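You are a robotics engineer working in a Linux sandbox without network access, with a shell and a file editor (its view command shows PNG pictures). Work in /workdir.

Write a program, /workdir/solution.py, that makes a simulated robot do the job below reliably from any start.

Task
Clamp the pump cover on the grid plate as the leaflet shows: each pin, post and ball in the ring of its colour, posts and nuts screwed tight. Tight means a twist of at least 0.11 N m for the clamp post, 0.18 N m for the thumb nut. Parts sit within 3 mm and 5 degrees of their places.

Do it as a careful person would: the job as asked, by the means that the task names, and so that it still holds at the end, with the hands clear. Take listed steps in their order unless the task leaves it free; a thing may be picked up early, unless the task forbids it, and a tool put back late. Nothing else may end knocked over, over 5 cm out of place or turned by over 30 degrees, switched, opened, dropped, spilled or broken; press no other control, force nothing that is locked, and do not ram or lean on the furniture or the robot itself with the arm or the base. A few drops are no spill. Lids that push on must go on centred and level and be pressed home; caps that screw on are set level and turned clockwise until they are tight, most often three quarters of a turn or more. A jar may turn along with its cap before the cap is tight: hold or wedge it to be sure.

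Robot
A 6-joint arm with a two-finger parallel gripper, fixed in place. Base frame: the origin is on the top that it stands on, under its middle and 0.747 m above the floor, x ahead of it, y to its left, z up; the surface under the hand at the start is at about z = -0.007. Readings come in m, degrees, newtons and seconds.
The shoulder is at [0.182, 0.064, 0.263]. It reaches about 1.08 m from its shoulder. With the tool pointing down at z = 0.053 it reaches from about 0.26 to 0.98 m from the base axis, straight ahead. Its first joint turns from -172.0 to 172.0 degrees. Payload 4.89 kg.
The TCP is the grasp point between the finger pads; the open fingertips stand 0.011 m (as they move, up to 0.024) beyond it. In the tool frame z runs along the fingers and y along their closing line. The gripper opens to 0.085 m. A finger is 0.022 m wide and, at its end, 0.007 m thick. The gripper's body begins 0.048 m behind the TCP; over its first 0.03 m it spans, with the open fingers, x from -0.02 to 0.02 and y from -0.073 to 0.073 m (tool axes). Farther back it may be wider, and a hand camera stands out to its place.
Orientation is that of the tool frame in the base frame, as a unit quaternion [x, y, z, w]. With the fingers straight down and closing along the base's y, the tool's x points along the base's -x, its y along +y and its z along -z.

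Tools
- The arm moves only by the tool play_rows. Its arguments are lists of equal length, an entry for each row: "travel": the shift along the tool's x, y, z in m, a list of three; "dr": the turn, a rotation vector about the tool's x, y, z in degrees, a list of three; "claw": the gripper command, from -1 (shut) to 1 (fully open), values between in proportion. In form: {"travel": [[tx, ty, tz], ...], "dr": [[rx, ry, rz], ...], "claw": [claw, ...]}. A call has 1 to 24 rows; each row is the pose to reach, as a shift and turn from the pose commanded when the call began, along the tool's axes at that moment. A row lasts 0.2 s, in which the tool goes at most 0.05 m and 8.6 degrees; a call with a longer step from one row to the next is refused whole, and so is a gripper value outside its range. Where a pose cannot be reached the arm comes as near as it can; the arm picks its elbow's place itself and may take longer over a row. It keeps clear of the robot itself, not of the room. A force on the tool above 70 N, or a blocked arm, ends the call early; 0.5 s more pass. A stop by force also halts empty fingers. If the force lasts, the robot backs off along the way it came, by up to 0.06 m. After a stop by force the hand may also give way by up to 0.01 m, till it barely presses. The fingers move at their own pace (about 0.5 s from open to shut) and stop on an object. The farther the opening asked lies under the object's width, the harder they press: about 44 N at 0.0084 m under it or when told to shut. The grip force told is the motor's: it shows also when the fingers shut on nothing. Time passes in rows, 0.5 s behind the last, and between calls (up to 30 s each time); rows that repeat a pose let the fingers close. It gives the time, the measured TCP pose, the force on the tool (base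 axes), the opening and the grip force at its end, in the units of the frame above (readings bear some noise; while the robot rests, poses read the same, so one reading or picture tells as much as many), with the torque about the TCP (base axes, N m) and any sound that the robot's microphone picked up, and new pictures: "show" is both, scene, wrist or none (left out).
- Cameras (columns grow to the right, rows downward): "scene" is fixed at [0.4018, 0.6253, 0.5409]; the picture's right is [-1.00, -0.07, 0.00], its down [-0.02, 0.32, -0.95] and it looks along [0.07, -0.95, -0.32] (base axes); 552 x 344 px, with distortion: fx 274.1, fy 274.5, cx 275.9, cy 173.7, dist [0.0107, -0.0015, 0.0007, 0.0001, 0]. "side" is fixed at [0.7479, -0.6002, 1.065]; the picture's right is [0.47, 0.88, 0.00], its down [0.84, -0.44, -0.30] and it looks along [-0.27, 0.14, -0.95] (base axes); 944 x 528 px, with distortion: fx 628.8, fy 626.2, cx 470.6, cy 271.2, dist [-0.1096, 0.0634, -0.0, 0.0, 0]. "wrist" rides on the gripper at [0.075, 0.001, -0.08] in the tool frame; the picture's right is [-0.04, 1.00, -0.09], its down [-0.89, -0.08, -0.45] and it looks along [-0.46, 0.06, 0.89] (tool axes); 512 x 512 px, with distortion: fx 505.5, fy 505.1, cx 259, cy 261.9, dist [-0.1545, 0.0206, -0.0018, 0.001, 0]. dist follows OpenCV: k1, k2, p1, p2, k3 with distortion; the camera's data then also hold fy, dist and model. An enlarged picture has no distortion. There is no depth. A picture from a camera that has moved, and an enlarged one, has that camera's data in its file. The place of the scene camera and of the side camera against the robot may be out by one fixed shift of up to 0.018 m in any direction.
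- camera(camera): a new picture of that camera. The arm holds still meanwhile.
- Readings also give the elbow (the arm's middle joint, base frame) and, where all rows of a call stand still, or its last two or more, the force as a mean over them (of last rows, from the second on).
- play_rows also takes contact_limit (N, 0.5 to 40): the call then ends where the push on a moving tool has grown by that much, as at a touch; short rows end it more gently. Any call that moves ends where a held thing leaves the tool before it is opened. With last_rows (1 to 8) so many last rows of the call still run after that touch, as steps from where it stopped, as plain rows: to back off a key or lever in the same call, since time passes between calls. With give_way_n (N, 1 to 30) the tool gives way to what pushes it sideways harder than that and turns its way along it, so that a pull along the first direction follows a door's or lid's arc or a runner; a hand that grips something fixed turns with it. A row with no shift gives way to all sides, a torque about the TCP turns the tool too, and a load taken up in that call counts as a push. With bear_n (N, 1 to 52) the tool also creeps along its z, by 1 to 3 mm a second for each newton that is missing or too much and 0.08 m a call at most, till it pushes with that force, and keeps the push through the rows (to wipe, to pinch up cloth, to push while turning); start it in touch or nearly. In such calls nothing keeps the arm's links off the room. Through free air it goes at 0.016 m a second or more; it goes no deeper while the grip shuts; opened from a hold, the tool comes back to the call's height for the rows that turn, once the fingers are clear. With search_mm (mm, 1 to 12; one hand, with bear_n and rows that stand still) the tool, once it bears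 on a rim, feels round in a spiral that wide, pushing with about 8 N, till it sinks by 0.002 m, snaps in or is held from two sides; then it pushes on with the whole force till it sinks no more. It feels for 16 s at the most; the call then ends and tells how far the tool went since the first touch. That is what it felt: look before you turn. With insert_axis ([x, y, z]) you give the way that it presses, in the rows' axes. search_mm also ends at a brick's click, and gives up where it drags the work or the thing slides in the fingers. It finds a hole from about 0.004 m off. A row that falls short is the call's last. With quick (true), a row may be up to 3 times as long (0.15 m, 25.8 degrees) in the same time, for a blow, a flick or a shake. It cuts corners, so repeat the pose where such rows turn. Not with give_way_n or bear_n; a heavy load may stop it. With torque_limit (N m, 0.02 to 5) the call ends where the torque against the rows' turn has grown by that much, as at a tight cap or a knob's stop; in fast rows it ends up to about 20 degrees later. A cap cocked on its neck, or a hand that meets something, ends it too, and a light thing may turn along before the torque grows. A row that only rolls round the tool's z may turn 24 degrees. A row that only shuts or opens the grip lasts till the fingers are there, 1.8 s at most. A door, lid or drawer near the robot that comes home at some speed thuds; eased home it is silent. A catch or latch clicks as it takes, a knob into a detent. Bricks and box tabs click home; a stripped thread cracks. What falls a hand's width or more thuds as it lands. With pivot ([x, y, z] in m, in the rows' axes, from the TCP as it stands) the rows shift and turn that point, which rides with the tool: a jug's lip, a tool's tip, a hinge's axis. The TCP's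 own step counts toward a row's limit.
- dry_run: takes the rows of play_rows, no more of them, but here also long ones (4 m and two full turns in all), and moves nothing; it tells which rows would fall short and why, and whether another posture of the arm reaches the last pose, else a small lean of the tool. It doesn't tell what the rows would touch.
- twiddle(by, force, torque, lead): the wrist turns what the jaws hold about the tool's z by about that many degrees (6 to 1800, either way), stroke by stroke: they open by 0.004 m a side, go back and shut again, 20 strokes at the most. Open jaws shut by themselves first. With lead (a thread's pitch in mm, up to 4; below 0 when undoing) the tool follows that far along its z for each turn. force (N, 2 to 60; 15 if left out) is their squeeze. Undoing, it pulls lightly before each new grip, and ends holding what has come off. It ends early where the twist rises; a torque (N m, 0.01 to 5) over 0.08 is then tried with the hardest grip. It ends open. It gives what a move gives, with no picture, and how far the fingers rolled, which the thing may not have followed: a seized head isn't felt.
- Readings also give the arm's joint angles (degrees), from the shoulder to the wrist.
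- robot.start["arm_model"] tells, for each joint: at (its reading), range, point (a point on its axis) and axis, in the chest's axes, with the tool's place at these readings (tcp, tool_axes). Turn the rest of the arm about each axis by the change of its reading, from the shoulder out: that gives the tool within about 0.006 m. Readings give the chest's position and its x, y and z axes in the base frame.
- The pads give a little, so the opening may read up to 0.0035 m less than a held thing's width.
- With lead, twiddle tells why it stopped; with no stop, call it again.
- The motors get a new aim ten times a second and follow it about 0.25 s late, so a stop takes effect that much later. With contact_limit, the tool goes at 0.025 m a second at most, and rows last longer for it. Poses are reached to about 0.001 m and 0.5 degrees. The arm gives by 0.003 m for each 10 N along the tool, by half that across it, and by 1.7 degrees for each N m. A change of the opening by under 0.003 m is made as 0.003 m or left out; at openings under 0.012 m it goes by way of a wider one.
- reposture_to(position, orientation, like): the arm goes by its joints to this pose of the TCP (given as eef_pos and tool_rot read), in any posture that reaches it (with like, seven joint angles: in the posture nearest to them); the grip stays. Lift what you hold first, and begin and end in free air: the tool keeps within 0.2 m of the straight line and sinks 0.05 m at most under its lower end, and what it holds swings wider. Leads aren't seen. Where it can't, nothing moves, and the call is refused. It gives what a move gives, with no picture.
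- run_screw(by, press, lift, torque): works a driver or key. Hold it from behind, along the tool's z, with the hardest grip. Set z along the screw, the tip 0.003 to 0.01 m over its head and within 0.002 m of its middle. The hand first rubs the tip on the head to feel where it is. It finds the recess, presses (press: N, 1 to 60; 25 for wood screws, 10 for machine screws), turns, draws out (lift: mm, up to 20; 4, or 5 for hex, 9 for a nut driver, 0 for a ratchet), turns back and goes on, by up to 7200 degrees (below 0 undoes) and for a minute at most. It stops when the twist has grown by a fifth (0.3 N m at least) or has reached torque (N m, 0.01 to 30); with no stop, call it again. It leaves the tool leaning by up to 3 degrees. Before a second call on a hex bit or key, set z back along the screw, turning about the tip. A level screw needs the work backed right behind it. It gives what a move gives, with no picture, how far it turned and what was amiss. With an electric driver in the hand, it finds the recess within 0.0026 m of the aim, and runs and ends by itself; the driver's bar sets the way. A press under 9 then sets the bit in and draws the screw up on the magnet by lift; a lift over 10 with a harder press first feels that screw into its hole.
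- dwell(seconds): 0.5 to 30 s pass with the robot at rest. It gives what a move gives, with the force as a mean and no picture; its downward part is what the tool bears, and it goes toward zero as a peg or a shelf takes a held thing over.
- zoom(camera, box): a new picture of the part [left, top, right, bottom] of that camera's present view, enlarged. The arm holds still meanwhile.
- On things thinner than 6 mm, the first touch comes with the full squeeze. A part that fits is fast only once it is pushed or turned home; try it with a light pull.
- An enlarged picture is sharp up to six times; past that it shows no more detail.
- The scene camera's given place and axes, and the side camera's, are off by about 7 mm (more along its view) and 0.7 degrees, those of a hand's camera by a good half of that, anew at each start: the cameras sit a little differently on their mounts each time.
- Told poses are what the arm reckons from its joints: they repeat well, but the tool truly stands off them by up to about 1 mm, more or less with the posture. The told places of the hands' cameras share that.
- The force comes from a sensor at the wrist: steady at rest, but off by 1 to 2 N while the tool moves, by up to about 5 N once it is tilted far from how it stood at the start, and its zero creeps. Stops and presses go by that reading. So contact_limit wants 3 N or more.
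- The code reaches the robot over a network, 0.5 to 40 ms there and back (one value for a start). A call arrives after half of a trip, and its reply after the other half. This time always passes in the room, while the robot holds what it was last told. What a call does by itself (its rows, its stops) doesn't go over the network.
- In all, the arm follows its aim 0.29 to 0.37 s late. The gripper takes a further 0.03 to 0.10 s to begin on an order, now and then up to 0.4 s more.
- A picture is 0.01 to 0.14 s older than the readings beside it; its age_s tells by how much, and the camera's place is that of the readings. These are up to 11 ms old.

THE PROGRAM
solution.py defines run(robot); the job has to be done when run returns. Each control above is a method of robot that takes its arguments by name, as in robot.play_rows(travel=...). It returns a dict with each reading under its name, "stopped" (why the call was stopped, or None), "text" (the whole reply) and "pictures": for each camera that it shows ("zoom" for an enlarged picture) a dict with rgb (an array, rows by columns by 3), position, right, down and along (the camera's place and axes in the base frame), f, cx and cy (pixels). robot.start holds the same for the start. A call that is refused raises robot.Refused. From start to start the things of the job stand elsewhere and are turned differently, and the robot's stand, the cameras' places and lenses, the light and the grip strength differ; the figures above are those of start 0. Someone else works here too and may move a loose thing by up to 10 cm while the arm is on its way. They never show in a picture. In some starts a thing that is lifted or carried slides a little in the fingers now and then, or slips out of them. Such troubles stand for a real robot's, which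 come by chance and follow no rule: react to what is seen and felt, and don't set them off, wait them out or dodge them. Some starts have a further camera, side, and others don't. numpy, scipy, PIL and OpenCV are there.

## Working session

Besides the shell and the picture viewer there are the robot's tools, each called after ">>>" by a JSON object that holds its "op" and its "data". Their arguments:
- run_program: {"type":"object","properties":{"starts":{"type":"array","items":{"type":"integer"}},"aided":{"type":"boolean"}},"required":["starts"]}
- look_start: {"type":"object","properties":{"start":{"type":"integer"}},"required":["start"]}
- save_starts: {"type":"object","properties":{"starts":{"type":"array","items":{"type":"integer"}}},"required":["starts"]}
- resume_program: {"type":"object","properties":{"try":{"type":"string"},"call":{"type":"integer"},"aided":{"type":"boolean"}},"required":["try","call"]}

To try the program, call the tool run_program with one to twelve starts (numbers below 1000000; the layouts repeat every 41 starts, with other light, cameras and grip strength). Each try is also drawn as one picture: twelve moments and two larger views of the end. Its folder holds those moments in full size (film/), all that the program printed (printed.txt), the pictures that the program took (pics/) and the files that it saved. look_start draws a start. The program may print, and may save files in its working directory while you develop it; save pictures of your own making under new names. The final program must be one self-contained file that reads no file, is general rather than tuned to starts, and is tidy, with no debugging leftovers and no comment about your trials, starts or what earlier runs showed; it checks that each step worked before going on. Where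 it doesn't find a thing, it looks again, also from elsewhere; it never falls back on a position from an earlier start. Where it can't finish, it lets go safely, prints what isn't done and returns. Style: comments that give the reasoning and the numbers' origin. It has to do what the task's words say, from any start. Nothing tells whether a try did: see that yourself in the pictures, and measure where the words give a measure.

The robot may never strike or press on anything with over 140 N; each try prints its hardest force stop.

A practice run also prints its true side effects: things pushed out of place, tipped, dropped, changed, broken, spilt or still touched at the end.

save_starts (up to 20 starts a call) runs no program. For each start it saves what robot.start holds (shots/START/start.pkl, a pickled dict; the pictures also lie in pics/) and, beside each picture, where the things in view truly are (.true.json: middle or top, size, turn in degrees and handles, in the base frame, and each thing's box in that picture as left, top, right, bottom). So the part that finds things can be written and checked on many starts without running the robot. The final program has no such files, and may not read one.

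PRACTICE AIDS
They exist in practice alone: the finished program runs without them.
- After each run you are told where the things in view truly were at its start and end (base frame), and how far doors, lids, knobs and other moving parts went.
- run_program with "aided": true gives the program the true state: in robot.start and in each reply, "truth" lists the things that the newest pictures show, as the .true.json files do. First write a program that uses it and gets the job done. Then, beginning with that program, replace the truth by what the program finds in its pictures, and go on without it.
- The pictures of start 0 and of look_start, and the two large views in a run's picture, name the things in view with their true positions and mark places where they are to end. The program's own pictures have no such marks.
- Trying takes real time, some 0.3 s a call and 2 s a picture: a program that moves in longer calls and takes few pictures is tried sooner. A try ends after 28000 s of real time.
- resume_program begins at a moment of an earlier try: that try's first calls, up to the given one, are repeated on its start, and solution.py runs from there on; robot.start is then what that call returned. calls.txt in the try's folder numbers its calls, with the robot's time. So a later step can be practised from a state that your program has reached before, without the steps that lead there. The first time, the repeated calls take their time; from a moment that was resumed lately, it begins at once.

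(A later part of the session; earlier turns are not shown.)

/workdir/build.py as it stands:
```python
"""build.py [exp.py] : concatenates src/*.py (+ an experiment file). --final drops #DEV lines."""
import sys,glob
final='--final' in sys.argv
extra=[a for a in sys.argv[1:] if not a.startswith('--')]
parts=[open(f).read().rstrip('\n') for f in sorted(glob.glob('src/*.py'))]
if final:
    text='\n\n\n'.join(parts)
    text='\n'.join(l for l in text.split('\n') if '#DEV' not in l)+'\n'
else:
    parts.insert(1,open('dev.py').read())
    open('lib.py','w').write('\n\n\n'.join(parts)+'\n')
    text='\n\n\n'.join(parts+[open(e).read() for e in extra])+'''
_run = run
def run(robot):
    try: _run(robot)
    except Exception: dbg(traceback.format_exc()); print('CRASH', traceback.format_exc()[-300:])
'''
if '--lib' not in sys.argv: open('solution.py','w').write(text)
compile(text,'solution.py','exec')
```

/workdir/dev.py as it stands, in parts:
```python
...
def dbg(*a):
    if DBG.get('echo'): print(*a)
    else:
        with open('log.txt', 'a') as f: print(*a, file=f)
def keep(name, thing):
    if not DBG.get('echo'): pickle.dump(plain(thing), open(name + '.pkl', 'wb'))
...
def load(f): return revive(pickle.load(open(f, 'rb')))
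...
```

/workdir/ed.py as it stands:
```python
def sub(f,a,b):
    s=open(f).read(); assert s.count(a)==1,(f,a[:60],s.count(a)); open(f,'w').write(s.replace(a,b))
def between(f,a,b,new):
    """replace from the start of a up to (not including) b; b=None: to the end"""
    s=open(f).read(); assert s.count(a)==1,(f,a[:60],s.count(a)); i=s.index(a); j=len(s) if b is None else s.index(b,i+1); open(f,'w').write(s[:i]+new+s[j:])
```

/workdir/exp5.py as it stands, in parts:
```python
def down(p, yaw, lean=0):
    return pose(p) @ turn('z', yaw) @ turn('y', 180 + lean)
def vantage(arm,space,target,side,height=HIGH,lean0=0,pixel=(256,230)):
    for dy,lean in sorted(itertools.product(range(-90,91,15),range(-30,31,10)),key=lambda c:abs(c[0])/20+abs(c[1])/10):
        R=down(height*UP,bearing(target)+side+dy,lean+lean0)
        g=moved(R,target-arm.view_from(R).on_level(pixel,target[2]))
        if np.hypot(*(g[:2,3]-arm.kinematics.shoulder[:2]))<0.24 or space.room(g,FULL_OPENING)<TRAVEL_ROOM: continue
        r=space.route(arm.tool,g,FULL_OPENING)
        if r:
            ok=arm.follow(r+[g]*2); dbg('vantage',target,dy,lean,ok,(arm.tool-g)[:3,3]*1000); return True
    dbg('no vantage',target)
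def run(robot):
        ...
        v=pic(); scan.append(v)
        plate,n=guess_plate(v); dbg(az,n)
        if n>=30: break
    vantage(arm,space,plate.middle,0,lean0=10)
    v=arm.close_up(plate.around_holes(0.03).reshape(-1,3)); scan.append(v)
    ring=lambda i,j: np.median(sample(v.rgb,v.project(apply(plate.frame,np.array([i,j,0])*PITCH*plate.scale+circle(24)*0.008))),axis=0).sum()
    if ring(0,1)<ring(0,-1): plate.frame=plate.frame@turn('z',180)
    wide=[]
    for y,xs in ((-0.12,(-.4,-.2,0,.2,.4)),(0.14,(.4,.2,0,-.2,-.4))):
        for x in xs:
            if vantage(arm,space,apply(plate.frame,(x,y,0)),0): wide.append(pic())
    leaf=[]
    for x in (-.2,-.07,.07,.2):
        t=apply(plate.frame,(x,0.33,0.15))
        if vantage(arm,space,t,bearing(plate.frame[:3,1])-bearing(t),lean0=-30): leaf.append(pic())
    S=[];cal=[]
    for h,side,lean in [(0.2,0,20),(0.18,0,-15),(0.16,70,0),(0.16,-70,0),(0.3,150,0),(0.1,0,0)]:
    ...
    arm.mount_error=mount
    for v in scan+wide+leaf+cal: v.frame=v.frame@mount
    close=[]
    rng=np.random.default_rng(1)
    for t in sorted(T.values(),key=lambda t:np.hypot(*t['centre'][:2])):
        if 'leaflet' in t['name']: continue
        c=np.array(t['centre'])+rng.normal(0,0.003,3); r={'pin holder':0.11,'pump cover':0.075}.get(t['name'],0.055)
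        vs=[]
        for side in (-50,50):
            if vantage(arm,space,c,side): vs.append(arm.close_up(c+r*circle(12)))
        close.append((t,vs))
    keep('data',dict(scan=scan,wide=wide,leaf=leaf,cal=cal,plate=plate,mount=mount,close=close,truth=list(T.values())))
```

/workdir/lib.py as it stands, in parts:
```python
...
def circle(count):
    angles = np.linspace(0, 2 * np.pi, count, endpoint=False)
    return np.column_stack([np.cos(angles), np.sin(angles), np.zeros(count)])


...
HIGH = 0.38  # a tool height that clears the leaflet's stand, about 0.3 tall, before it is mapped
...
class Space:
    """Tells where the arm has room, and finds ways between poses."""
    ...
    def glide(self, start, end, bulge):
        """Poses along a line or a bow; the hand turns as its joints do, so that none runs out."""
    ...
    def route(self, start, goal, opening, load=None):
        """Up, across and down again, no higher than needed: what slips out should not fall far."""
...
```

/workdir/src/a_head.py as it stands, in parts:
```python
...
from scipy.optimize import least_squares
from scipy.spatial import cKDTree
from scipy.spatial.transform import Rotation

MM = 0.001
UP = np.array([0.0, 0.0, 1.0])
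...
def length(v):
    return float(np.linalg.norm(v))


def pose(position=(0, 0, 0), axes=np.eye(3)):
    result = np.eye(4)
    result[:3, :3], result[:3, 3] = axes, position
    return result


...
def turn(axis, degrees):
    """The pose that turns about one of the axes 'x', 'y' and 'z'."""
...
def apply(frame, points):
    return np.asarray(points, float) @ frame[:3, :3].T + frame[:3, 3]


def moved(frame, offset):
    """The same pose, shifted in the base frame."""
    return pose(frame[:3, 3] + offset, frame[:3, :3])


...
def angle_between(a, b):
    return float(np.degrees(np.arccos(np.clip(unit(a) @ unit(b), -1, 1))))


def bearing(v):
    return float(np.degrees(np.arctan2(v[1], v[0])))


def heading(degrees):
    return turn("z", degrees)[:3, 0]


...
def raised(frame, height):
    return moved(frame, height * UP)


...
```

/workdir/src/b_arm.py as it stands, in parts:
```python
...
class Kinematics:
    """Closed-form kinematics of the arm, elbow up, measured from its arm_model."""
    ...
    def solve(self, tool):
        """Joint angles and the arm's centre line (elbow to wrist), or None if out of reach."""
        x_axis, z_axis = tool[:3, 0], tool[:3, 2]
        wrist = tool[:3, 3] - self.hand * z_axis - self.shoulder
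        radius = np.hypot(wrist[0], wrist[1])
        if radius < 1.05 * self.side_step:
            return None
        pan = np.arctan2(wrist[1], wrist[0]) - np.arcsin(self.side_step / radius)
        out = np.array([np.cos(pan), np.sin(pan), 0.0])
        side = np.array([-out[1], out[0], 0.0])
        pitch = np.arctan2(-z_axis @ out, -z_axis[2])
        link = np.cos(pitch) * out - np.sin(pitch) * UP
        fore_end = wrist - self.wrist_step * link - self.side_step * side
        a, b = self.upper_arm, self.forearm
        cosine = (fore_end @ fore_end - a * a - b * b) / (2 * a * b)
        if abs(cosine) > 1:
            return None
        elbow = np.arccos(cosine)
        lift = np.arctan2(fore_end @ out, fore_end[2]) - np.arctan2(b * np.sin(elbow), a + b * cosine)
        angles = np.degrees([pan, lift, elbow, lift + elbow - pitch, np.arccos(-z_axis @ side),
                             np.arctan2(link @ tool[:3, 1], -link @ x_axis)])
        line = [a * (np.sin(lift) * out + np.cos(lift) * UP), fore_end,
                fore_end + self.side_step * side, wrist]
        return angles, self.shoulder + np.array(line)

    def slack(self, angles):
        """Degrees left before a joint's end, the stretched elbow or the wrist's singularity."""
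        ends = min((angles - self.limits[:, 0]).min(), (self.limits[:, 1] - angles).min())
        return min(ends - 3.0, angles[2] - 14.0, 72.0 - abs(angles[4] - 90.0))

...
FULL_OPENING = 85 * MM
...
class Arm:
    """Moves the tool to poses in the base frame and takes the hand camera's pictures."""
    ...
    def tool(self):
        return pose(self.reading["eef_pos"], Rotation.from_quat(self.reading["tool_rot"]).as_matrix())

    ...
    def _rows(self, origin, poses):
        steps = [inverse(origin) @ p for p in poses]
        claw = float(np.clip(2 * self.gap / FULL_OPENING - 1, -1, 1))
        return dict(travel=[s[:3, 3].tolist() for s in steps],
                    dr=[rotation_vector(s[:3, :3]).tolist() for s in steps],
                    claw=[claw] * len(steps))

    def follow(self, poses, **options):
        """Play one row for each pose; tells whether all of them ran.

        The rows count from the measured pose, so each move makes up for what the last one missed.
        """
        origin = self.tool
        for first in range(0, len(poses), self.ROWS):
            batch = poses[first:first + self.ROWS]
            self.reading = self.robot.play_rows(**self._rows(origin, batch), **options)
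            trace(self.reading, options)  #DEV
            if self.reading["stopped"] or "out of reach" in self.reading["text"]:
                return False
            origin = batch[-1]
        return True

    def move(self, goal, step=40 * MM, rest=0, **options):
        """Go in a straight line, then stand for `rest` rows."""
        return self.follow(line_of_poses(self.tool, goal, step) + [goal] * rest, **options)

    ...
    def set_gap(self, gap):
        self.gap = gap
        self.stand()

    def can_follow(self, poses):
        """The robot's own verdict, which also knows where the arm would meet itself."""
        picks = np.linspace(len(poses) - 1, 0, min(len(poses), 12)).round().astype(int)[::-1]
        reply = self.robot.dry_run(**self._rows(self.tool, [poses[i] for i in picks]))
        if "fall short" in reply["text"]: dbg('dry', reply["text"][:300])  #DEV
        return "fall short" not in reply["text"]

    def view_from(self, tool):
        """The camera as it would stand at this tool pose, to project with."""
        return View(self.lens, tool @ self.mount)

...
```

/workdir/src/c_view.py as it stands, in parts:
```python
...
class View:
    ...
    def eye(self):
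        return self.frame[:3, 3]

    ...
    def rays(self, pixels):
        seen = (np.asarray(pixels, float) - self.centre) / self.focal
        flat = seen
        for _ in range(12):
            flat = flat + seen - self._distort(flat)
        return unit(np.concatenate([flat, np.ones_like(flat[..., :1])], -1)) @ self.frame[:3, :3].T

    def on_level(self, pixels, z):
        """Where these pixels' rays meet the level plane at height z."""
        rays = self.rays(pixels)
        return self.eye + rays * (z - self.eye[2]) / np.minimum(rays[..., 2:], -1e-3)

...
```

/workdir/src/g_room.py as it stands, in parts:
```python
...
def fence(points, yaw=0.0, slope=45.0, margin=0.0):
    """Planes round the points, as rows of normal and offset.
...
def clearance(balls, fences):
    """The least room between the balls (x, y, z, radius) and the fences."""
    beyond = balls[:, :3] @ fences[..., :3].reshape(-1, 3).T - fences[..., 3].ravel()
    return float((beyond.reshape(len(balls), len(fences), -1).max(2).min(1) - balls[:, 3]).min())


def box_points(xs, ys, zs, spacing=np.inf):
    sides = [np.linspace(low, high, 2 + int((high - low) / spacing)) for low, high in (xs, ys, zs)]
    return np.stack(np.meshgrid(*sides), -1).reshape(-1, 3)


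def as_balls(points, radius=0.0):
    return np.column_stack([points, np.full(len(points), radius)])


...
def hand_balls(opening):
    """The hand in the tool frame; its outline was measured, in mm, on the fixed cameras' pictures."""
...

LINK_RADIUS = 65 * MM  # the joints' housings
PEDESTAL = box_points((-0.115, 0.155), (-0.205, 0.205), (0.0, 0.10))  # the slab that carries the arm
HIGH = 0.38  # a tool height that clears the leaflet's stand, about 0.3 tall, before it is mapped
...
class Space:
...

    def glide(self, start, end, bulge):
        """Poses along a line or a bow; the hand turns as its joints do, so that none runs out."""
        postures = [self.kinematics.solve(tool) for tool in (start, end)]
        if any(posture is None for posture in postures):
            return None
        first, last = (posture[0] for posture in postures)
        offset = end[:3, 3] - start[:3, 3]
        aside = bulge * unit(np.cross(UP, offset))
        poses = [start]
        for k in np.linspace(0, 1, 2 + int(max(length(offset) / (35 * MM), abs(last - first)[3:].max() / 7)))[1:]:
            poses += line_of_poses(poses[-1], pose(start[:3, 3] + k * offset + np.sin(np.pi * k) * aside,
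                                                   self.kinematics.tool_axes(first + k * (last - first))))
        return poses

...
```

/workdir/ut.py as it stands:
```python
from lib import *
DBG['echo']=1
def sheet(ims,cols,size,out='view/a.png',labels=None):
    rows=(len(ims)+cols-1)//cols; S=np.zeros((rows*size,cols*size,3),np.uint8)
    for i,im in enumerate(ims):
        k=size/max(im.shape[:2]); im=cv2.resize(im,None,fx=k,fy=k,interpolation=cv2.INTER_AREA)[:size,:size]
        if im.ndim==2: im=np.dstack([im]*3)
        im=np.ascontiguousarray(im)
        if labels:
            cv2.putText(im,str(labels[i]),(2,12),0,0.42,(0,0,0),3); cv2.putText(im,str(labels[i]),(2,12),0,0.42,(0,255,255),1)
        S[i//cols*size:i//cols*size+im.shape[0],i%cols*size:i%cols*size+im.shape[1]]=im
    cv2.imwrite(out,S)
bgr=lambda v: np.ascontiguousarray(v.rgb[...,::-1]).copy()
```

View /workdir/view/a.png

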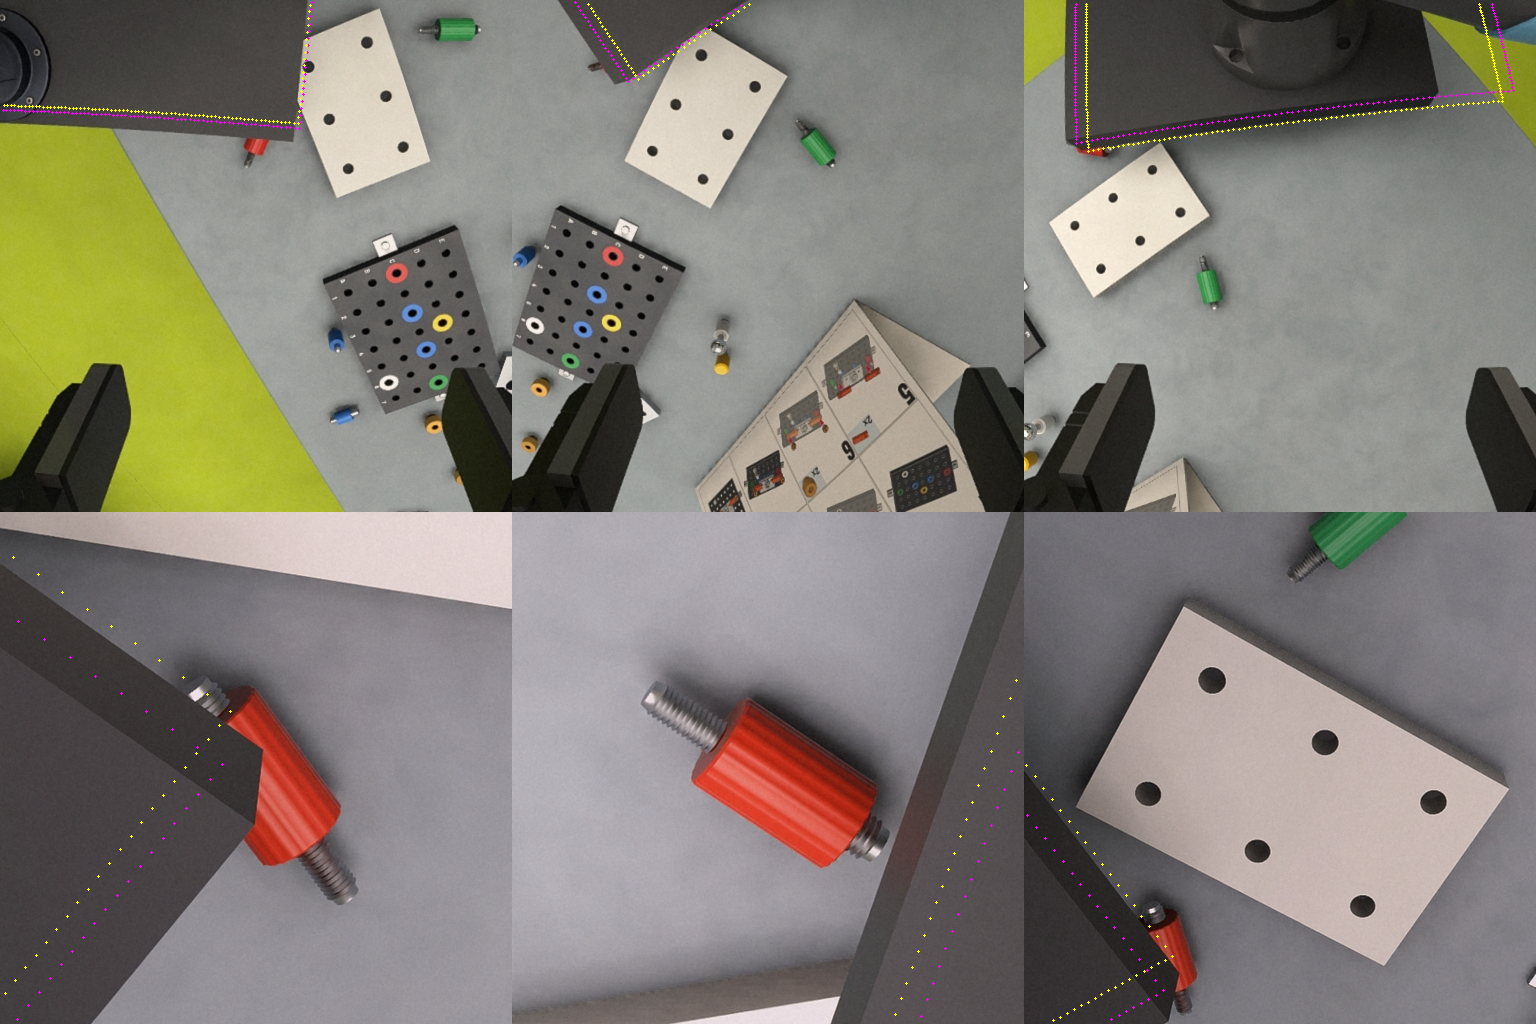

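```bash
cd /workdir && cat >> src/c_view.py <<'E'


def meeting_point(eyes, rays):
    """The point nearest to these lines of sight (the last axis but one counts the lines)."""
    across = np.eye(3) - rays[..., :, None] * rays[..., None, :]
    return np.linalg.solve(across.sum(-3) + 1e-9 * np.eye(3), (across @ eyes[..., None]).sum(-3))[..., 0]
E
python3 build.py --lib; python3 - <<'E'
from ut import *
D=load('runs/014_start43/data.pkl')
vs=[D['wide'][1],D['wide'][8],D['wide'][9]]+D['close'][0][1]+D['close'][1][1][:1]
o=[(vs[0],(293,141)),(vs[1],(104,83)),(vs[3],(255,310))]
p=meeting_point(np.array([v.eye for v,_ in o]),np.array([v.rays(u) for v,u in o])); print(p)
print(vs[2].on_level((413,92),p[2]), vs[2].on_level((398,12),p[2]),vs[0].on_level((0,122),p[2]))
for z in (0.07,0.075,0.08): print(vs[3].on_level((263,237),z))
print(vs[0].on_level((50,55),p[2]))
s=pickle.load(open('shots/43/start.pkl','rb')); k=Kinematics(s); print(k.__dict__)
E
cat > exp6.py <<'E'
def run(robot):
    arm=Arm(robot); k=arm.kinematics
    rng=np.random.default_rng(int(abs(arm.tool[0,3])*1e4))
    space=Space(k,0.0,[])
    arm.move(raised(arm.tool,max(0,HIGH-arm.tool[2,3])))
    g=pose((0.45,-0.2,HIGH))@turn('z',-25)@turn('y',180)
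    arm.follow(space.route(arm.tool,g,0.085)+[g]*2)
    out=[]
    while len(out)<350:
        if len(out)==120: arm.set_gap(0.032)
        z=rng.uniform(0.1,0.45) if len(out)<120 else rng.uniform(0.015,0.12)
        p=k.shoulder*[1,1,0]+heading(rng.uniform(-100,50))*rng.uniform(0.14,0.42)+UP*z
        g=pose(p)@turn('z',rng.uniform(0,360))@turn('y',180+rng.uniform(-50,50))
        s=k.solve(g)
        if s is None or k.slack(s[0])<0: continue
        ps=space.glide(arm.tool,g,0)
        picks=np.linspace(len(ps)-1,0,8).round().astype(int)[::-1]
        r=robot.dry_run(**arm._rows(arm.tool,[ps[i] for i in picks]))
        out.append((g,arm.gap,r['text']))
    keep('dry',out)
E
python3 build.py exp6.py
```

```text
[ 0.1505 -0.2147  0.1009]
[0.1506 0.1301 0.1009] [0.0669 0.132  0.1009] [-0.0911 -0.2146  0.1009]
[ 0.151  -0.2149  0.07  ]
[ 0.1527 -0.2139  0.075 ]
[ 0.1545 -0.2128  0.08  ]
[-0.0428 -0.1601  0.1009]
{'limits': array([[-170.,  170.],
       [ -95.,  112.],
       [   2.,  164.],
       [ -66.,  273.],
       [-170.,  170.],
       [-175.,  175.]]), 'shoulder': array([0.06 , 0.   , 0.263]), 'upper_arm': 0.42500004099876343, 'forearm': 0.392014934441148, 'side_step': np.float64(0.13405074247954538), 'wrist_step': np.float64(0.0999517528487461), 'hand': np.float64(0.2421065422626127)}
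```

>>> {"op": "run_program", "data": {"starts": [0,1], "aided": true}}

```text
start 0: the program ran to its end; ended at 10 s after 353 calls; force stops 0; side effects: none; picture: runs/015_start0/film.png
truly, at the start (base frame, m): locating pin middle [0.374, -0.91, 0.013], turned -160.0 degrees; locating pin middle [0.226, -0.817, 0.013], turned 81.0 degrees; rest pin middle [0.521, -0.547, 0.008], turned -175.0 degrees; tooling ball middle [0.365, -0.655, 0.022], turned 4.0 degrees; pump cover middle [0.373, -0.34, 0.006], turned -85.0 degrees; clamp arm middle [0.525, -0.439, -0.002], turned 144.0 degrees; clamp arm middle [0.452, -0.079, -0.002], turned 20.0 degrees; clamp post middle [0.282, -0.624, 0.003], turned 103.0 degrees; thumb nut middle [0.547, -0.332, 0.002], turned -32.0 degrees; clamp post middle [0.294, -0.796, 0.003], turned 170.0 degrees; thumb nut middle [0.472, -0.332, 0.002], turned -59.0 degrees; fixture leaflet middle [0.052, -0.482, 0.137], turned 106.0 degrees; pin holder middle [0.409, -0.732, 0.001], turned 46.0 degrees
truly, at the end (base frame, m): locating pin middle [0.374, -0.91, 0.013], turned -160.0 degrees; locating pin middle [0.226, -0.817, 0.013], turned 81.0 degrees; rest pin middle [0.521, -0.547, 0.008], turned -175.0 degrees; tooling ball middle [0.365, -0.655, 0.022], turned 4.0 degrees; pump cover middle [0.373, -0.34, 0.006], turned -85.0 degrees; clamp arm middle [0.525, -0.439, -0.002], turned 144.0 degrees; clamp arm middle [0.452, -0.079, -0.002], turned 20.0 degrees; clamp post middle [0.282, -0.624, 0.003], turned 103.0 degrees; thumb nut middle [0.547, -0.332, 0.002], turned -32.0 degrees; clamp post middle [0.294, -0.796, 0.003], turned 170.0 degrees; thumb nut middle [0.472, -0.332, 0.002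], turned -59.0 degrees

start 1: the program ran to its end; ended at 10 s after 353 calls; force stops 0; side effects: none; picture: runs/015_start1/film.png
truly, at the start (base frame, m): locating pin middle [0.445, -0.315, 0.011], turned -6.0 degrees; locating pin middle [0.56, -0.019, 0.011], turned 140.0 degrees; rest pin middle [0.45, -0.111, 0.006], turned -110.0 degrees; tooling ball middle [0.248, -0.161, 0.02], turned 114.0 degrees; pump cover middle [0.698, -0.253, 0.004], turned 137.0 degrees; clamp arm middle [0.783, -0.15, -0.004], turned 74.0 degrees; clamp arm middle [0.655, 0.019, -0.004], turned 158.0 degrees; clamp post middle [0.369, -0.021, 0.001], turned -118.0 degrees; thumb nut middle [0.871, -0.014, 0.0], turned -53.0 degrees; clamp post middle [0.426, -0.206, 0.001], turned 58.0 degrees; thumb nut middle [0.769, -0.031, 0.0], turned 64.0 degrees; pin holder middle [0.349, -0.134, 0.0], turned 8.0 degrees
truly, at the end (base frame, m): locating pin middle [0.445, -0.315, 0.011], turned -6.0 degrees; locating pin middle [0.56, -0.019, 0.011], turned 140.0 degrees; rest pin middle [0.45, -0.111, 0.006], turned -110.0 degrees; tooling ball middle [0.248, -0.161, 0.02], turned 114.0 degrees; pump cover middle [0.698, -0.253, 0.004], turned 137.0 degrees; clamp arm middle [0.783, -0.15, -0.004], turned 74.0 degrees; clamp arm middle [0.655, 0.019, -0.004], turned 158.0 degrees; clamp post middle [0.369, -0.021, 0.001], turned -118.0 degrees; thumb nut middle [0.871, -0.014, 0.0], turned -53.0 degrees; clamp post middle [0.426, -0.206, 0.001], turned 58.0 degrees; thumb nut middle [0.769, -0.031, 0.0], turned 64.0 degrees; pin holder middle [0.349, -0.134, 0.0], turned 8.0 degrees
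```

```bash
cd /workdir && python3 - <<'E'
from ut import *
import re,collections
O=load('runs/015_start0/dry.pkl')+load('runs/015_start1/dry.pkl')
seen=set()
for g,gap,t in O:
    key=re.sub(r'[-\d.]+','N',t)[:700]; key=re.sub(r'(row N: [^;]*; short by N m and N degrees[;,]? ?)+','ROWS ',key)
    key=re.sub(r'(N, )+','',key)
    if key not in seen and len(seen)<5: seen.add(key); print(t[:900],'\n')
print(sum('fall short' in t for _,_,t in O),len(O))
E
```

```text
every row is in reach 

would fall short: row 7, 8 (row 7: the arm would meet the robot's body; short by 0.034 m and 6.0 degrees; no clear posture reaches the last pose from here; it does with the tool turned by [9.0, 29.0, 0.0] degrees about the base axes) 

would fall short: row 7, 8 (row 7: joint 6 at its end (1 is at the shoulder); short by 0.004 m and 35.0 degrees; another posture of the arm reaches the last pose) 

would fall short: row 6, 7, 8 (row 6: the arm would meet the robot's body; short by 0.031 m and 11.0 degrees; no clear posture reaches the last pose from here) 

189 700
```

```bash
cd /workdir && python3 - <<'E'
from ed import *
sub('src/g_room.py','PEDESTAL = box_points((-0.115, 0.155), (-0.205, 0.205), (0.0, 0.10))','PEDESTAL = box_points((-0.12, 0.15), (-0.215, 0.131), (0.0, 0.10))')
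E
python3 build.py --lib; cat > t1.py <<'E'
from ut import *
import re
O=load('runs/015_start0/dry.pkl')+load('runs/015_start1/dry.pkl')
k=Kinematics(pickle.load(open('shots/0/start.pkl','rb')))
def seg(b,p,q):
    t=np.clip((b[:,:3]-p)@(q-p)/((q-p)@(q-p)),0,1); return (np.linalg.norm(b[:,:3]-p-t[:,None]*(q-p),axis=1)-b[:,3]).min()
F=[];Y=[];A=[]
for g,gap,t in O:
    if 'joint' in t: print(k.solve(g)[0],t[:100]); continue
    m=re.match(r'would fall short: row ([\d, ]+)',t)
    rows=[int(x) for x in m.group(1).replace(',',' ').split()] if m else []
    a,line=k.solve(g); side=heading(a[0]+90)
    h=hand_balls(gap); b=np.column_stack([apply(g,h[:,:3]),h[:,3]])
    w=as_balls(np.linspace(line[1:-1],line[2:],7).reshape(-1,3),0.065)
    S=k.shoulder; sl=np.array([fence(PEDESTAL)]); pole=np.array([-0.085,-0.16,0])
    f=[]
    for bb in (b,w):
        f+=[seg(bb,S-UP*0.16,S),seg(bb,S,S+side*0.138),seg(bb,S+side*0.138,line[0]+side*0.138),clearance(bb,sl),seg(bb,pole,pole+UP)]
    f.append(seg(b,line[0],line[1]))
    F.append(f);Y.append(8 in rows);A.append((a,rows,t))
F=np.array(F)*1000;Y=np.array(Y)
print('min over OK',np.sort(F[~Y],0)[:4])
lo=F[~Y].min(0)
un=Y&(F>lo).all(1); print(Y.sum(),un.sum())
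for i in np.flatnonzero(un)[:40]: print(F[i].round(0),A[i][0].round(0),A[i][1],'another' in A[i][2])
np.save('/tmp/F.npy',F);np.save('/tmp/Y.npy',Y)
E
python3 t1.py
```

```text
[-77.9986 -63.5319 156.8864 118.7596  97.6671 164.3095] would fall short: row 7, 8 (row 7: joint 6 at its end (1 is at the shoulder); short by 0.004 m and 3
[-82.3666 -27.9884 146.6768 119.8627  90.2832 166.4437] would fall short: row 7, 8 (row 7: joint 6 at its end (1 is at the shoulder); short by 0.006 m and 4
[-93.1329 -29.3298 146.0043 144.2518 119.3685 136.802 ] would fall short: row 8 (row 8: joint 6 at its end (1 is at the shoulder); short by 0.006 m and 37.0
[   2.5452  -17.934   124.3487   98.8358   91.3869 -169.6901] would fall short: row 8 (row 8: joint 6 at its end (1 is at the shoulder); short by 0.004 m and 15.0
[-132.6715  -85.3888  156.6549   86.267    96.0217  158.6202] would fall short: row 6, 7, 8 (row 6: joint 6 at its end (1 is at the shoulder); short by 0.01 m and
[-56.4328  17.424  153.1507 196.884   96.106  167.8589] would fall short: row 8 (row 8: joint 6 at its end (1 is at the shoulder); short by 0.003 m and 14.0
[-52.4957  20.5916 149.3132 160.5486  87.3672 164.4218] would fall short: row 8 (row 8: joint 6 at its end (1 is at the shoulder); short by 0.004 m and 21.0
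[  15.5571   25.1067  137.1032  153.8248   94.0333 -154.4906] would fall short: row 8 (row 8: joint 6 at its end (1 is at the shoulder); short by 0.009 m and 30.0
[  -1.1561   -1.2941  145.5926  121.0943   95.274  -167.8978] would fall short: row 8 (row 8: joint 6 at its end (1 is at the shoulder); short by 0.005 m and 19.0
[-99.6697  17.2298 156.2265 177.8921 103.0905 108.9066] would fall short: row 8 (row 8: joint 6 at its end (1 is at the shoulder); short by 0.013 m and 68.0
[-99.7632  11.9215 145.8641 158.8399  93.4249 107.1214] would fall short: row 8 (row 8: joint 6 at its end (1 is at the shoulder); short by 0.014 m and 75.0
[-118.275    26.9583  148.9565  185.0106   92.1699  166.6941] would fall short: row 6, 7, 8 (row 6: joint 6 at its end (1 is at the shoulder); short by 0.019 m an
[-98.2936  -8.0759 160.7522 141.6976  87.533  167.4897] would fall short: row 7, 8 (row 7: joint 6 at its end (1 is at the shoulder); short by 0.008 m and 4
[  18.2054   26.2318  118.7757  113.6243  100.4596 -163.4264] would fall short: row 8 (row 8: joint 6 at its end (1 is at the shoulder); short by 0.007 m and 24.0
[-103.4369   15.9651  133.8663  105.7083   75.7272  165.7373] would fall short: row 7, 8 (row 7: joint 6 at its end (1 is at the shoulder); short by 0.011 m and 5
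[-47.9282  14.8253 138.3706 115.208   81.4174 169.1815] would fall short: row 8 (row 8: joint 6 at its end (1 is at the shoulder); short by 0.004 m and 19.0
[-103.6295   19.079   158.0091  194.0355  118.1688  122.8429] would fall short: row 8 (row 8: joint 6 at its end (1 is at the shoulder); short by 0.009 m and 50.0
[-101.0688   24.5639  158.9163  200.8616  100.4465  149.9187] would fall short: row 7, 8 (row 7: joint 6 at its end (1 is at the shoulder); short by 0.011 m and 5
[-113.1767   19.0105  139.8307  121.3626   80.7852  168.2031] would fall short: row 6, 7, 8 (row 6: joint 6 at its end (1 is at the shoulder); short by 0.018 m an
[-91.1687  13.4155 139.343  152.6895  89.9402 139.0894] would fall short: row 8 (row 8: joint 6 at its end (1 is at the shoulder); short by 0.01 m and 45.0 
[-120.9037  -46.7821  130.6159   85.2026   96.0576  102.759 ] would fall short: row 8 (row 8: joint 6 at its end (1 is at the shoulder); short by 0.012 m and 74.0
[-65.3981   6.7385 127.2934  93.271   79.6852 168.2651] would fall short: row 8 (row 8: joint 6 at its end (1 is at the shoulder); short by 0.004 m and 20.0
[-105.5947  -66.9964  134.6638   80.543   118.0991  115.8879] would fall short: row 8 (row 8: joint 6 at its end (1 is at the shoulder); short by 0.005 m and 41.0
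[  15.0057   -7.0484  129.9989  107.2602   92.4835 -171.2307] would fall short: row 7, 8 (row 7: joint 6 at its end (1 is at the shoulder); short by 0.009 m and 3
[   0.2444  -28.5569  140.1229   93.5813   97.2633 -158.721 ] would fall short: row 8 (row 8: joint 6 at its end (1 is at the shoulder); short by 0.007 m and 29.0
[-114.5487  -22.688   158.7405  135.9443   89.3134   98.9509] would fall short: row 8 (row 8: joint 6 at its end (1 is at the shoulder); short by 0.017 m and 83.0
[   6.1083  -15.9498  122.1925   76.0775   98.6035 -165.5658] would fall short: row 8 (row 8: joint 6 at its end (1 is at the shoulder); short by 0.005 m and 22.0
[-101.0499  -53.0467  126.1076   79.6478  100.5445  122.2518] would fall short: row 8 (row 8: joint 6 at its end (1 is at the shoulder); short by 0.007 m and 52.0
[-120.6644  -24.806   117.734    54.4201   76.1078  163.2084] would fall short: row 6, 7, 8 (row 6: joint 6 at its end (1 is at the shoulder); short by 0.017 m an
[  18.7136   12.2504  145.0173  149.9115   93.5722 -154.2369] would fall short: row 8 (row 8: joint 6 at its end (1 is at the shoulder); short by 0.009 m and 30.0
[-90.9613  24.5543 119.9074 110.7502  79.6775 164.9671] would fall short: row 7, 8 (row 7: joint 6 at its end (1 is at the shoulder); short by 0.011 m and 5
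[-99.6392   8.1537 136.5778 141.5322  84.6993 121.1749] would fall short: row 8 (row 8: joint 6 at its end (1 is at the shoulder); short by 0.014 m and 64.0
[-76.3175  11.1153 134.1298 107.1961  80.0943 167.6037] would fall short: row 7, 8 (row 7: joint 6 at its end (1 is at the shoulder); short by 0.009 m and 5
[  13.5863    3.2442  149.3795  137.8334   95.9684 -158.5048] would fall short: row 8 (row 8: joint 6 at its end (1 is at the shoulder); short by 0.009 m and 28.0
[-83.6169  22.8314 132.5007 124.568   82.183  167.1298] would fall short: row 7, 8 (row 7: joint 6 at its end (1 is at the shoulder); short by 0.009 m and 5
[-130.8417   12.1924  144.2534  116.5593   82.2307  170.8116] would fall short: row 6, 7, 8 (row 6: joint 6 at its end (1 is at the shoulder); short by 0.018 m an
[-52.6885  20.5514 123.8646 115.4971  78.0324 159.427 ] would fall short: row 8 (row 8: joint 6 at its end (1 is at the shoulder); short by 0.005 m and 29.0
[-109.0749    5.2639  159.0249  174.0225   99.928   134.8549] would fall short: row 7, 8 (row 7: joint 6 at its end (1 is at the shoulder); short by 0.013 m and 6
[-80.3709  29.9116 114.946  107.0861  77.5722 164.4783] would fall short: row 7, 8 (row 7: joint 6 at its end (1 is at the shoulder); short by 0.01 m and 54
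[-96.625   11.0182 142.0346 153.9529  90.593  146.6239] would fall short: row 7, 8 (row 7: joint 6 at its end (1 is at the shoulder); short by 0.013 m and 6
[-102.0624   23.2137  142.2106  163.354    89.2064  159.0351] would fall short: row 7, 8 (row 7: joint 6 at its end (1 is at the shoulder); short by 0.013 m and 5
[-95.581   21.9732 151.4    195.715   93.7846 170.8759] would fall short: row 7, 8 (row 7: joint 6 at its end (1 is at the shoulder); short by 0.008 m and 3
[-91.017   33.7362 113.0623 100.0641  77.5574 168.5361] would fall short: row 7, 8 (row 7: joint 6 at its end (1 is at the shoulder); short by 0.012 m and 5
[   5.888    15.0633  131.4281  130.9989   94.4316 -164.4234] would fall short: row 8 (row 8: joint 6 at its end (1 is at the shoulder); short by 0.005 m and 21.0
[-107.607    11.4805  149.7449  148.0407   74.9838  132.1194] would fall short: row 7, 8 (row 7: joint 6 at its end (1 is at the shoulder); short by 0.02 m and 78
[  28.9482   18.8683  149.9208  184.5824   78.6649 -145.2049] would fall short: row 8 (row 8: joint 6 at its end (1 is at the shoulder); short by 0.009 m and 34.0
[-108.3281   14.712   127.0359  109.7222   82.2094  167.7724] would fall short: row 6, 7, 8 (row 6: joint 6 at its end (1 is at the shoulder); short by 0.018 m an
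min over OK [[108.4137  78.376   88.2954  -8.5636  62.1544  83.2383  83.2383  71.6487   4.6703  17.6204  52.0133]
 [110.5227  84.9179  88.4409  -7.3697  79.8393  86.5919  86.5919  74.7881  24.2717  19.5764  53.7487]
 [115.4687  88.4409  99.2927  -3.9566 104.2107  87.2115  87.2115  75.367   30.1342  26.2315  59.5471]
 [121.8056  99.2927 100.0853  -1.8578 121.1415  87.4759  87.4759  75.6138  30.843   27.4097  62.7715]]
142 39
[267. 219. 219. 151. 215. 292. 292. 242. 315.  32. 132.] [-110.  -15.  128.   93.  109.   40.] [8] False
[271. 247. 247. 123. 185. 225. 225. 194. 208.  40. 123.] [-110.    4.  139.  138.   89.   -7.] [8] False
[157. 157. 201. 231. 339. 253. 253. 215. 347. 297.  53.] [ 59. -33. 134.  83.  46. -65.] [7, 8] False
[343. 298. 298. 138. 241. 311. 311. 255. 221.  91. 137.] [-118.   13.  125.  106.  120.   38.] [8] False
[321. 307. 307. 101. 172. 246. 246. 210. 110.  30. 138.] [-135.   26.  136.  130.  123. -137.] [6, 7, 8] False
[194. 157. 157.  99. 388. 115. 115. 101. 186. 257. 124.] [ -13.   -7.  155.  133.   92. -172.] [8] True
[195. 215. 186.  38. 410.  87.  96.  84.  43. 303.  91.] [  48.   43.  158.  209.   46. -102.] [7, 8] True
[266. 250. 242.  42. 167. 136. 136. 120. 132.  25. 128.] [-108.   13.  152.  164.   99.  -96.] [8] False
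[189. 207. 199.  46. 404.  87.  87.  76. 102. 292. 125.] [ 19.  21. 159. 183.  93. -48.] [7, 8] True
[219. 233. 233.  -8. 159. 206. 206. 179.  97.  24. 129.] [-116.   26.  142.  123.  102. -168.] [7, 8] False
[214. 201. 201.  -7. 194. 194. 194. 169. 139.  28. 132.] [-111.   13.  143.  113.  108. -162.] [8] False
[327. 317. 316. 112. 212. 226. 226. 195. 158.  37. 129.] [-115.   15.  138.  147.  102. -120.] [7, 8] False
[231. 210. 145. 140. 435.  87. 114.  93.  26. 268.  91.] [  -3.   55.  155.  250.   70. -158.] [8] False
[334. 358. 359. 114. 201. 310. 310. 254. 184. 145. 112.] [-104.   25.  126.  124.   67.  143.] [7, 8] True
[353. 329. 319. 134. 190. 227. 227. 195. 173.  30. 122.] [-116.   12.  138.  154.   88. -153.] [7, 8] False
[342. 326. 325. 127. 215. 317. 317. 258. 156. 105. 136.] [-123.   25.  124.  108.  118. -152.] [8] False
[208. 198. 200.  16. 130. 208. 208. 180. 149.  30. 120.] [-113.   15.  141.  126.   84.  -10.] [8] False
[337. 335. 313. 116. 189. 219. 219. 189. 128.  33. 123.] [-116.   20.  140.  160.   90. -139.] [7, 8] False
[221. 207. 207.  83. 435. 132. 132. 116. 152. 319. 126.] [  10.    7.  152.  145.   96. -158.] [8] True
[251. 220. 167. 111. 467.  90. 110.  97.  18. 291. 124.] [ 14.  50. 156. 234. 113. -36.] [6, 7, 8] True
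[220. 172. 172.  70. 422.  86.  86.  74. 122. 245. 140.] [-17.  14. 159. 141. 128.  45.] [8] False
[124.  94.  97.  50.  88. 143. 143. 126. 215.  23. 120.] [-125.  -28.  151.   97.   84.  169.] [6, 7, 8] True
[271. 238. 238. 109. 184. 234. 234. 201. 205.  41. 124.] [-112.    5.  137.  131.   91.    3.] [8] False
[303. 289. 274.  87. 177. 349. 349. 277. 205. 141. 125.] [-118.   24.  119.   96.   94.    4.] [8] False
[220. 254. 270.  -5. 197. 184. 184. 161. 118. 168.  86.] [-72.  20. 145. 141.  50. 124.] [8] False
[300. 271. 271.  88. 197. 209. 209. 181. 137.  44. 125.] [-110.   18.  141.  152.   93.   25.] [8] False
[294. 282. 281.  75. 140. 292. 292. 243. 177.  68. 131.] [-130.   18.  128.  103.  106. -163.] [7, 8] False
[348. 325. 323. 127. 194. 262. 262. 222. 157.  49. 130.] [-123.   18.  133.  139.  103.   46.] [7, 8] False
[225. 229. 224.   3. 200. 115. 115. 101. 101.  74. 118.] [-92.  19. 155. 168.  81. 123.] [8] True
[245. 218. 161. 171. 456. 105. 114. 100.  56. 296.  99.] [   7.   41.  155.  240.   73. -163.] [8] True
[314. 313. 313.  97. 188. 223. 223. 193. 114.  44. 127.] [-113.   24.  139.  148.   96. -156.] [8] False
[297. 264. 264.  86. 201. 219. 219. 189. 167.  19. 136.] [-118.   12.  140.  127.  118.   46.] [7, 8] False
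[141. 168. 185.  34. 357.  84.  84.  73. 136. 286.  69.] [ 28.   4. 159. 151.  53. -70.] [8] False
[182. 176. 191.  -7. 145. 188. 188. 164. 170.  64. 110.] [-99.   2. 144. 121.  74. -30.] [8] False
[335. 327. 314. 111. 177. 221. 221. 191. 147.  23. 124.] [-119.   17.  139.  154.   91. -144.] [7, 8] False
[236. 234. 234.  20. 172. 148. 148. 130. 109.  22. 126.] [-109.   17.  150.  150.   96. -160.] [8] False
[219. 206. 195.  -2. 185.  84.  84.  73.  90.  64. 128.] [-96.  26. 159. 187. 100. -77.] [8] False
[236. 264. 267.   1. 156. 232. 232. 199. 112.  88. 117.] [-102.   25.  138.  124.   77.  164.] [7, 8] True
[196. 198. 200.   7. 209. 101. 101.  88. 137.  85. 119.] [-88.   4. 157. 153.  81. 132.] [8] True
```

```bash
cd /workdir && python3 - <<'E'
from ed import *
sub('src/b_arm.py','''        line = [a * (np.sin(lift) * out + np.cos(lift) * UP), fore_end,
                fore_end + self.side_step * side, wrist]
''','''        elbow_point, step = a * (np.sin(lift) * out + np.cos(lift) * UP), self.side_step * side
        line = [step, elbow_point + step, elbow_point, fore_end, fore_end + step, wrist]
''')
sub('src/b_arm.py',"(elbow to wrist)","(shoulder to wrist)")
sub('src/b_arm.py',"return min(ends - 3.0,","return min(ends - 5.0,")
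between('src/b_arm.py','    def can_follow','    def view_from','')
sub('src/b_arm.py','''            self.reading = self.robot.play_rows(**self._rows(origin, batch), **options)
''','''            rows = self._rows(origin, batch)
            # Near its own base the arm may have to swerve; ask first, as it would swerve blindly.
            cramped = min(length(p[:2, 3]) for p in batch) < 0.4
            if cramped and "fall short" in self.robot.dry_run(**rows)["text"]:
                dbg('dry', self.robot.dry_run(**rows)["text"][:200])  #DEV
                return False
            self.reading = self.robot.play_rows(**rows, **options)
''')
between('src/g_room.py','LINK_RADIUS =','    def glide','''# The robot's own parts, measured on pictures; the radii include the berth that it keeps from itself.
LINK_RADIUS = 65 * MM
UPPER_ARM_RADIUS = 80 * MM
SLAB = fence(box_points((-0.12, 0.15), (-0.215, 0.131), (0.0, 0.10)))
COLUMN = fence(circle(12) * 0.08 + (0.06, 0.0, 0.34))
POLE = fence(circle(12) * 0.045 + (-0.085, -0.16, 2.0))
HIGH = 0.38  # a tool height that clears the leaflet's stand, about 0.3 tall, before it is mapped
TRAVEL_ROOM = 12 * MM  # the arm cuts corners at speed


class Space:
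    """Tells where the arm has room, and finds ways between poses."""

    def __init__(self, kinematics, table, fences):
        self.kinematics = kinematics
        table_top = fence(box_points((-2, 2), (-2, 2), (table, table)))
        self.fences = np.array([table_top, SLAB, COLUMN, POLE, *fences])

    def room(self, tool, opening, load=None):
        """Clearance of arm, hand and load (points in the tool frame); -inf if out of reach."""
        posture = self.kinematics.solve(tool)
        if posture is None or self.kinematics.slack(posture[0]) < 0:
            return -np.inf
        line, hand = posture[1], hand_balls(round(opening, 3))
        if load is not None:
            hand = np.vstack([hand, as_balls(load)])
        balls = np.column_stack([apply(tool, hand[:, :3]), hand[:, 3]])
        from_upper_arm = cdist(balls[:, :3], np.linspace(line[0], line[1], 12)).min(1) - balls[:, 3]
        links = as_balls(np.linspace(line[2:-1], line[3:], 7).reshape(-1, 3), LINK_RADIUS)
        return min(clearance(np.vstack([balls, links]), self.fences), from_upper_arm.min() - UPPER_ARM_RADIUS)

''')
sub('src/a_head.py','from scipy.spatial import cKDTree\n','from scipy.spatial import cKDTree\nfrom scipy.spatial.distance import cdist\n')
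E
python3 build.py --lib; cat > t1.py <<'E'
from ut import *
import re
O=load('runs/015_start0/dry.pkl')+load('runs/015_start1/dry.pkl')
k=Kinematics(pickle.load(open('shots/0/start.pkl','rb'))); sp=Space(k,-0.2,[])
R=[];Y=[]
for g,gap,t in O:
    if 'joint' in t: continue
    m=re.match(r'would fall short: row ([\d, ]+)',t)
    rows=[int(x) for x in m.group(1).replace(',',' ').split()] if m else []
    R.append(sp.room(g,gap));Y.append(8 in rows)
    if Y[-1] and R[-1]>0: print(k.solve(g)[0].round(0),round(R[-1]*1000),'another' in t, re.findall(r'short by [\d.]+',t))
R=np.array(R);Y=np.array(Y)
for m in (0,0.012): print('model ok & fails',(Y&(R>m)).sum(),'model no & fine',(~Y&(R<=m)).sum(),'both ok',(~Y&(R>m)).sum())
E
python3 t1.py
```

```text
[-37. -37. 148.  93. 108.  42.] 5 False ['short by 0.008']
[  48.   43.  158.  209.   46. -102.] 3 True ['short by 0.064']
[ 19.  21. 159. 183.  93. -48.] 4 True ['short by 0.054']
[  -3.   55.  155.  250.   70. -158.] 6 False ['short by 0.022']
[  10.    7.  152.  145.   96. -158.] 22 True ['short by 0.063']
[ 14.  50. 156. 234. 113. -36.] 5 True ['short by 0.043']
[-92.  19. 155. 168.  81. 123.] 3 True ['short by 0.055']
[   7.   41.  155.  240.   73. -163.] 21 True ['short by 0.015']
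[-88.   4. 157. 153.  81. 132.] 1 True ['short by 0.043']
model ok & fails 9 model no & fine 52 both ok 459
model ok & fails 2 model no & fine 100 both ok 411
```

```bash
cd /workdir && python3 - <<'E'
from ed import *
between('exp5.py','def vantage','def run','''def vantage(arm,space,target,side,height=HIGH,lean0=0,pixel=(256,230),unlike=()):
    for dy,lean in sorted(itertools.product(range(-165,181,15),range(-30,31,10)),key=lambda c:abs(c[0])/20+abs(c[1])/10):
        R=down(height*UP,bearing(target)+side+dy,lean+lean0)
        g=moved(R,target-arm.view_from(R).on_level(pixel,target[2]))
        eye=arm.view_from(g).eye
        if any(angle_between(eye-target,v.eye-target)<28 for v in unlike): continue
        if clearance(as_balls(np.linspace(target,eye,30)[3:],0.02),space.fences[1:])<0 or space.room(g,FULL_OPENING)<TRAVEL_ROOM: continue
        r=space.route(arm.tool,g,FULL_OPENING)
        if r:
            ok=arm.follow(r+[g]*2); dbg('vantage',target,dy,lean,ok)
            if ok: return True
    dbg('no vantage',target)
''')
sub('exp5.py','''        for side in (-50,50):
            if vantage(arm,space,c,side):''','''        for side in (-40,40):
            if vantage(arm,space,c,side,unlike=vs):''')
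sub('exp5.py','((-0.12,(-.4,-.2,0,.2,.4)),(0.14,(.4,.2,0,-.2,-.4)))','((-0.12,(-.36,-.18,0,.18,.36)),(0.14,(.36,.18,0,-.18,-.36)))')
E
python3 build.py exp5.py
```

```text
(no output)
```

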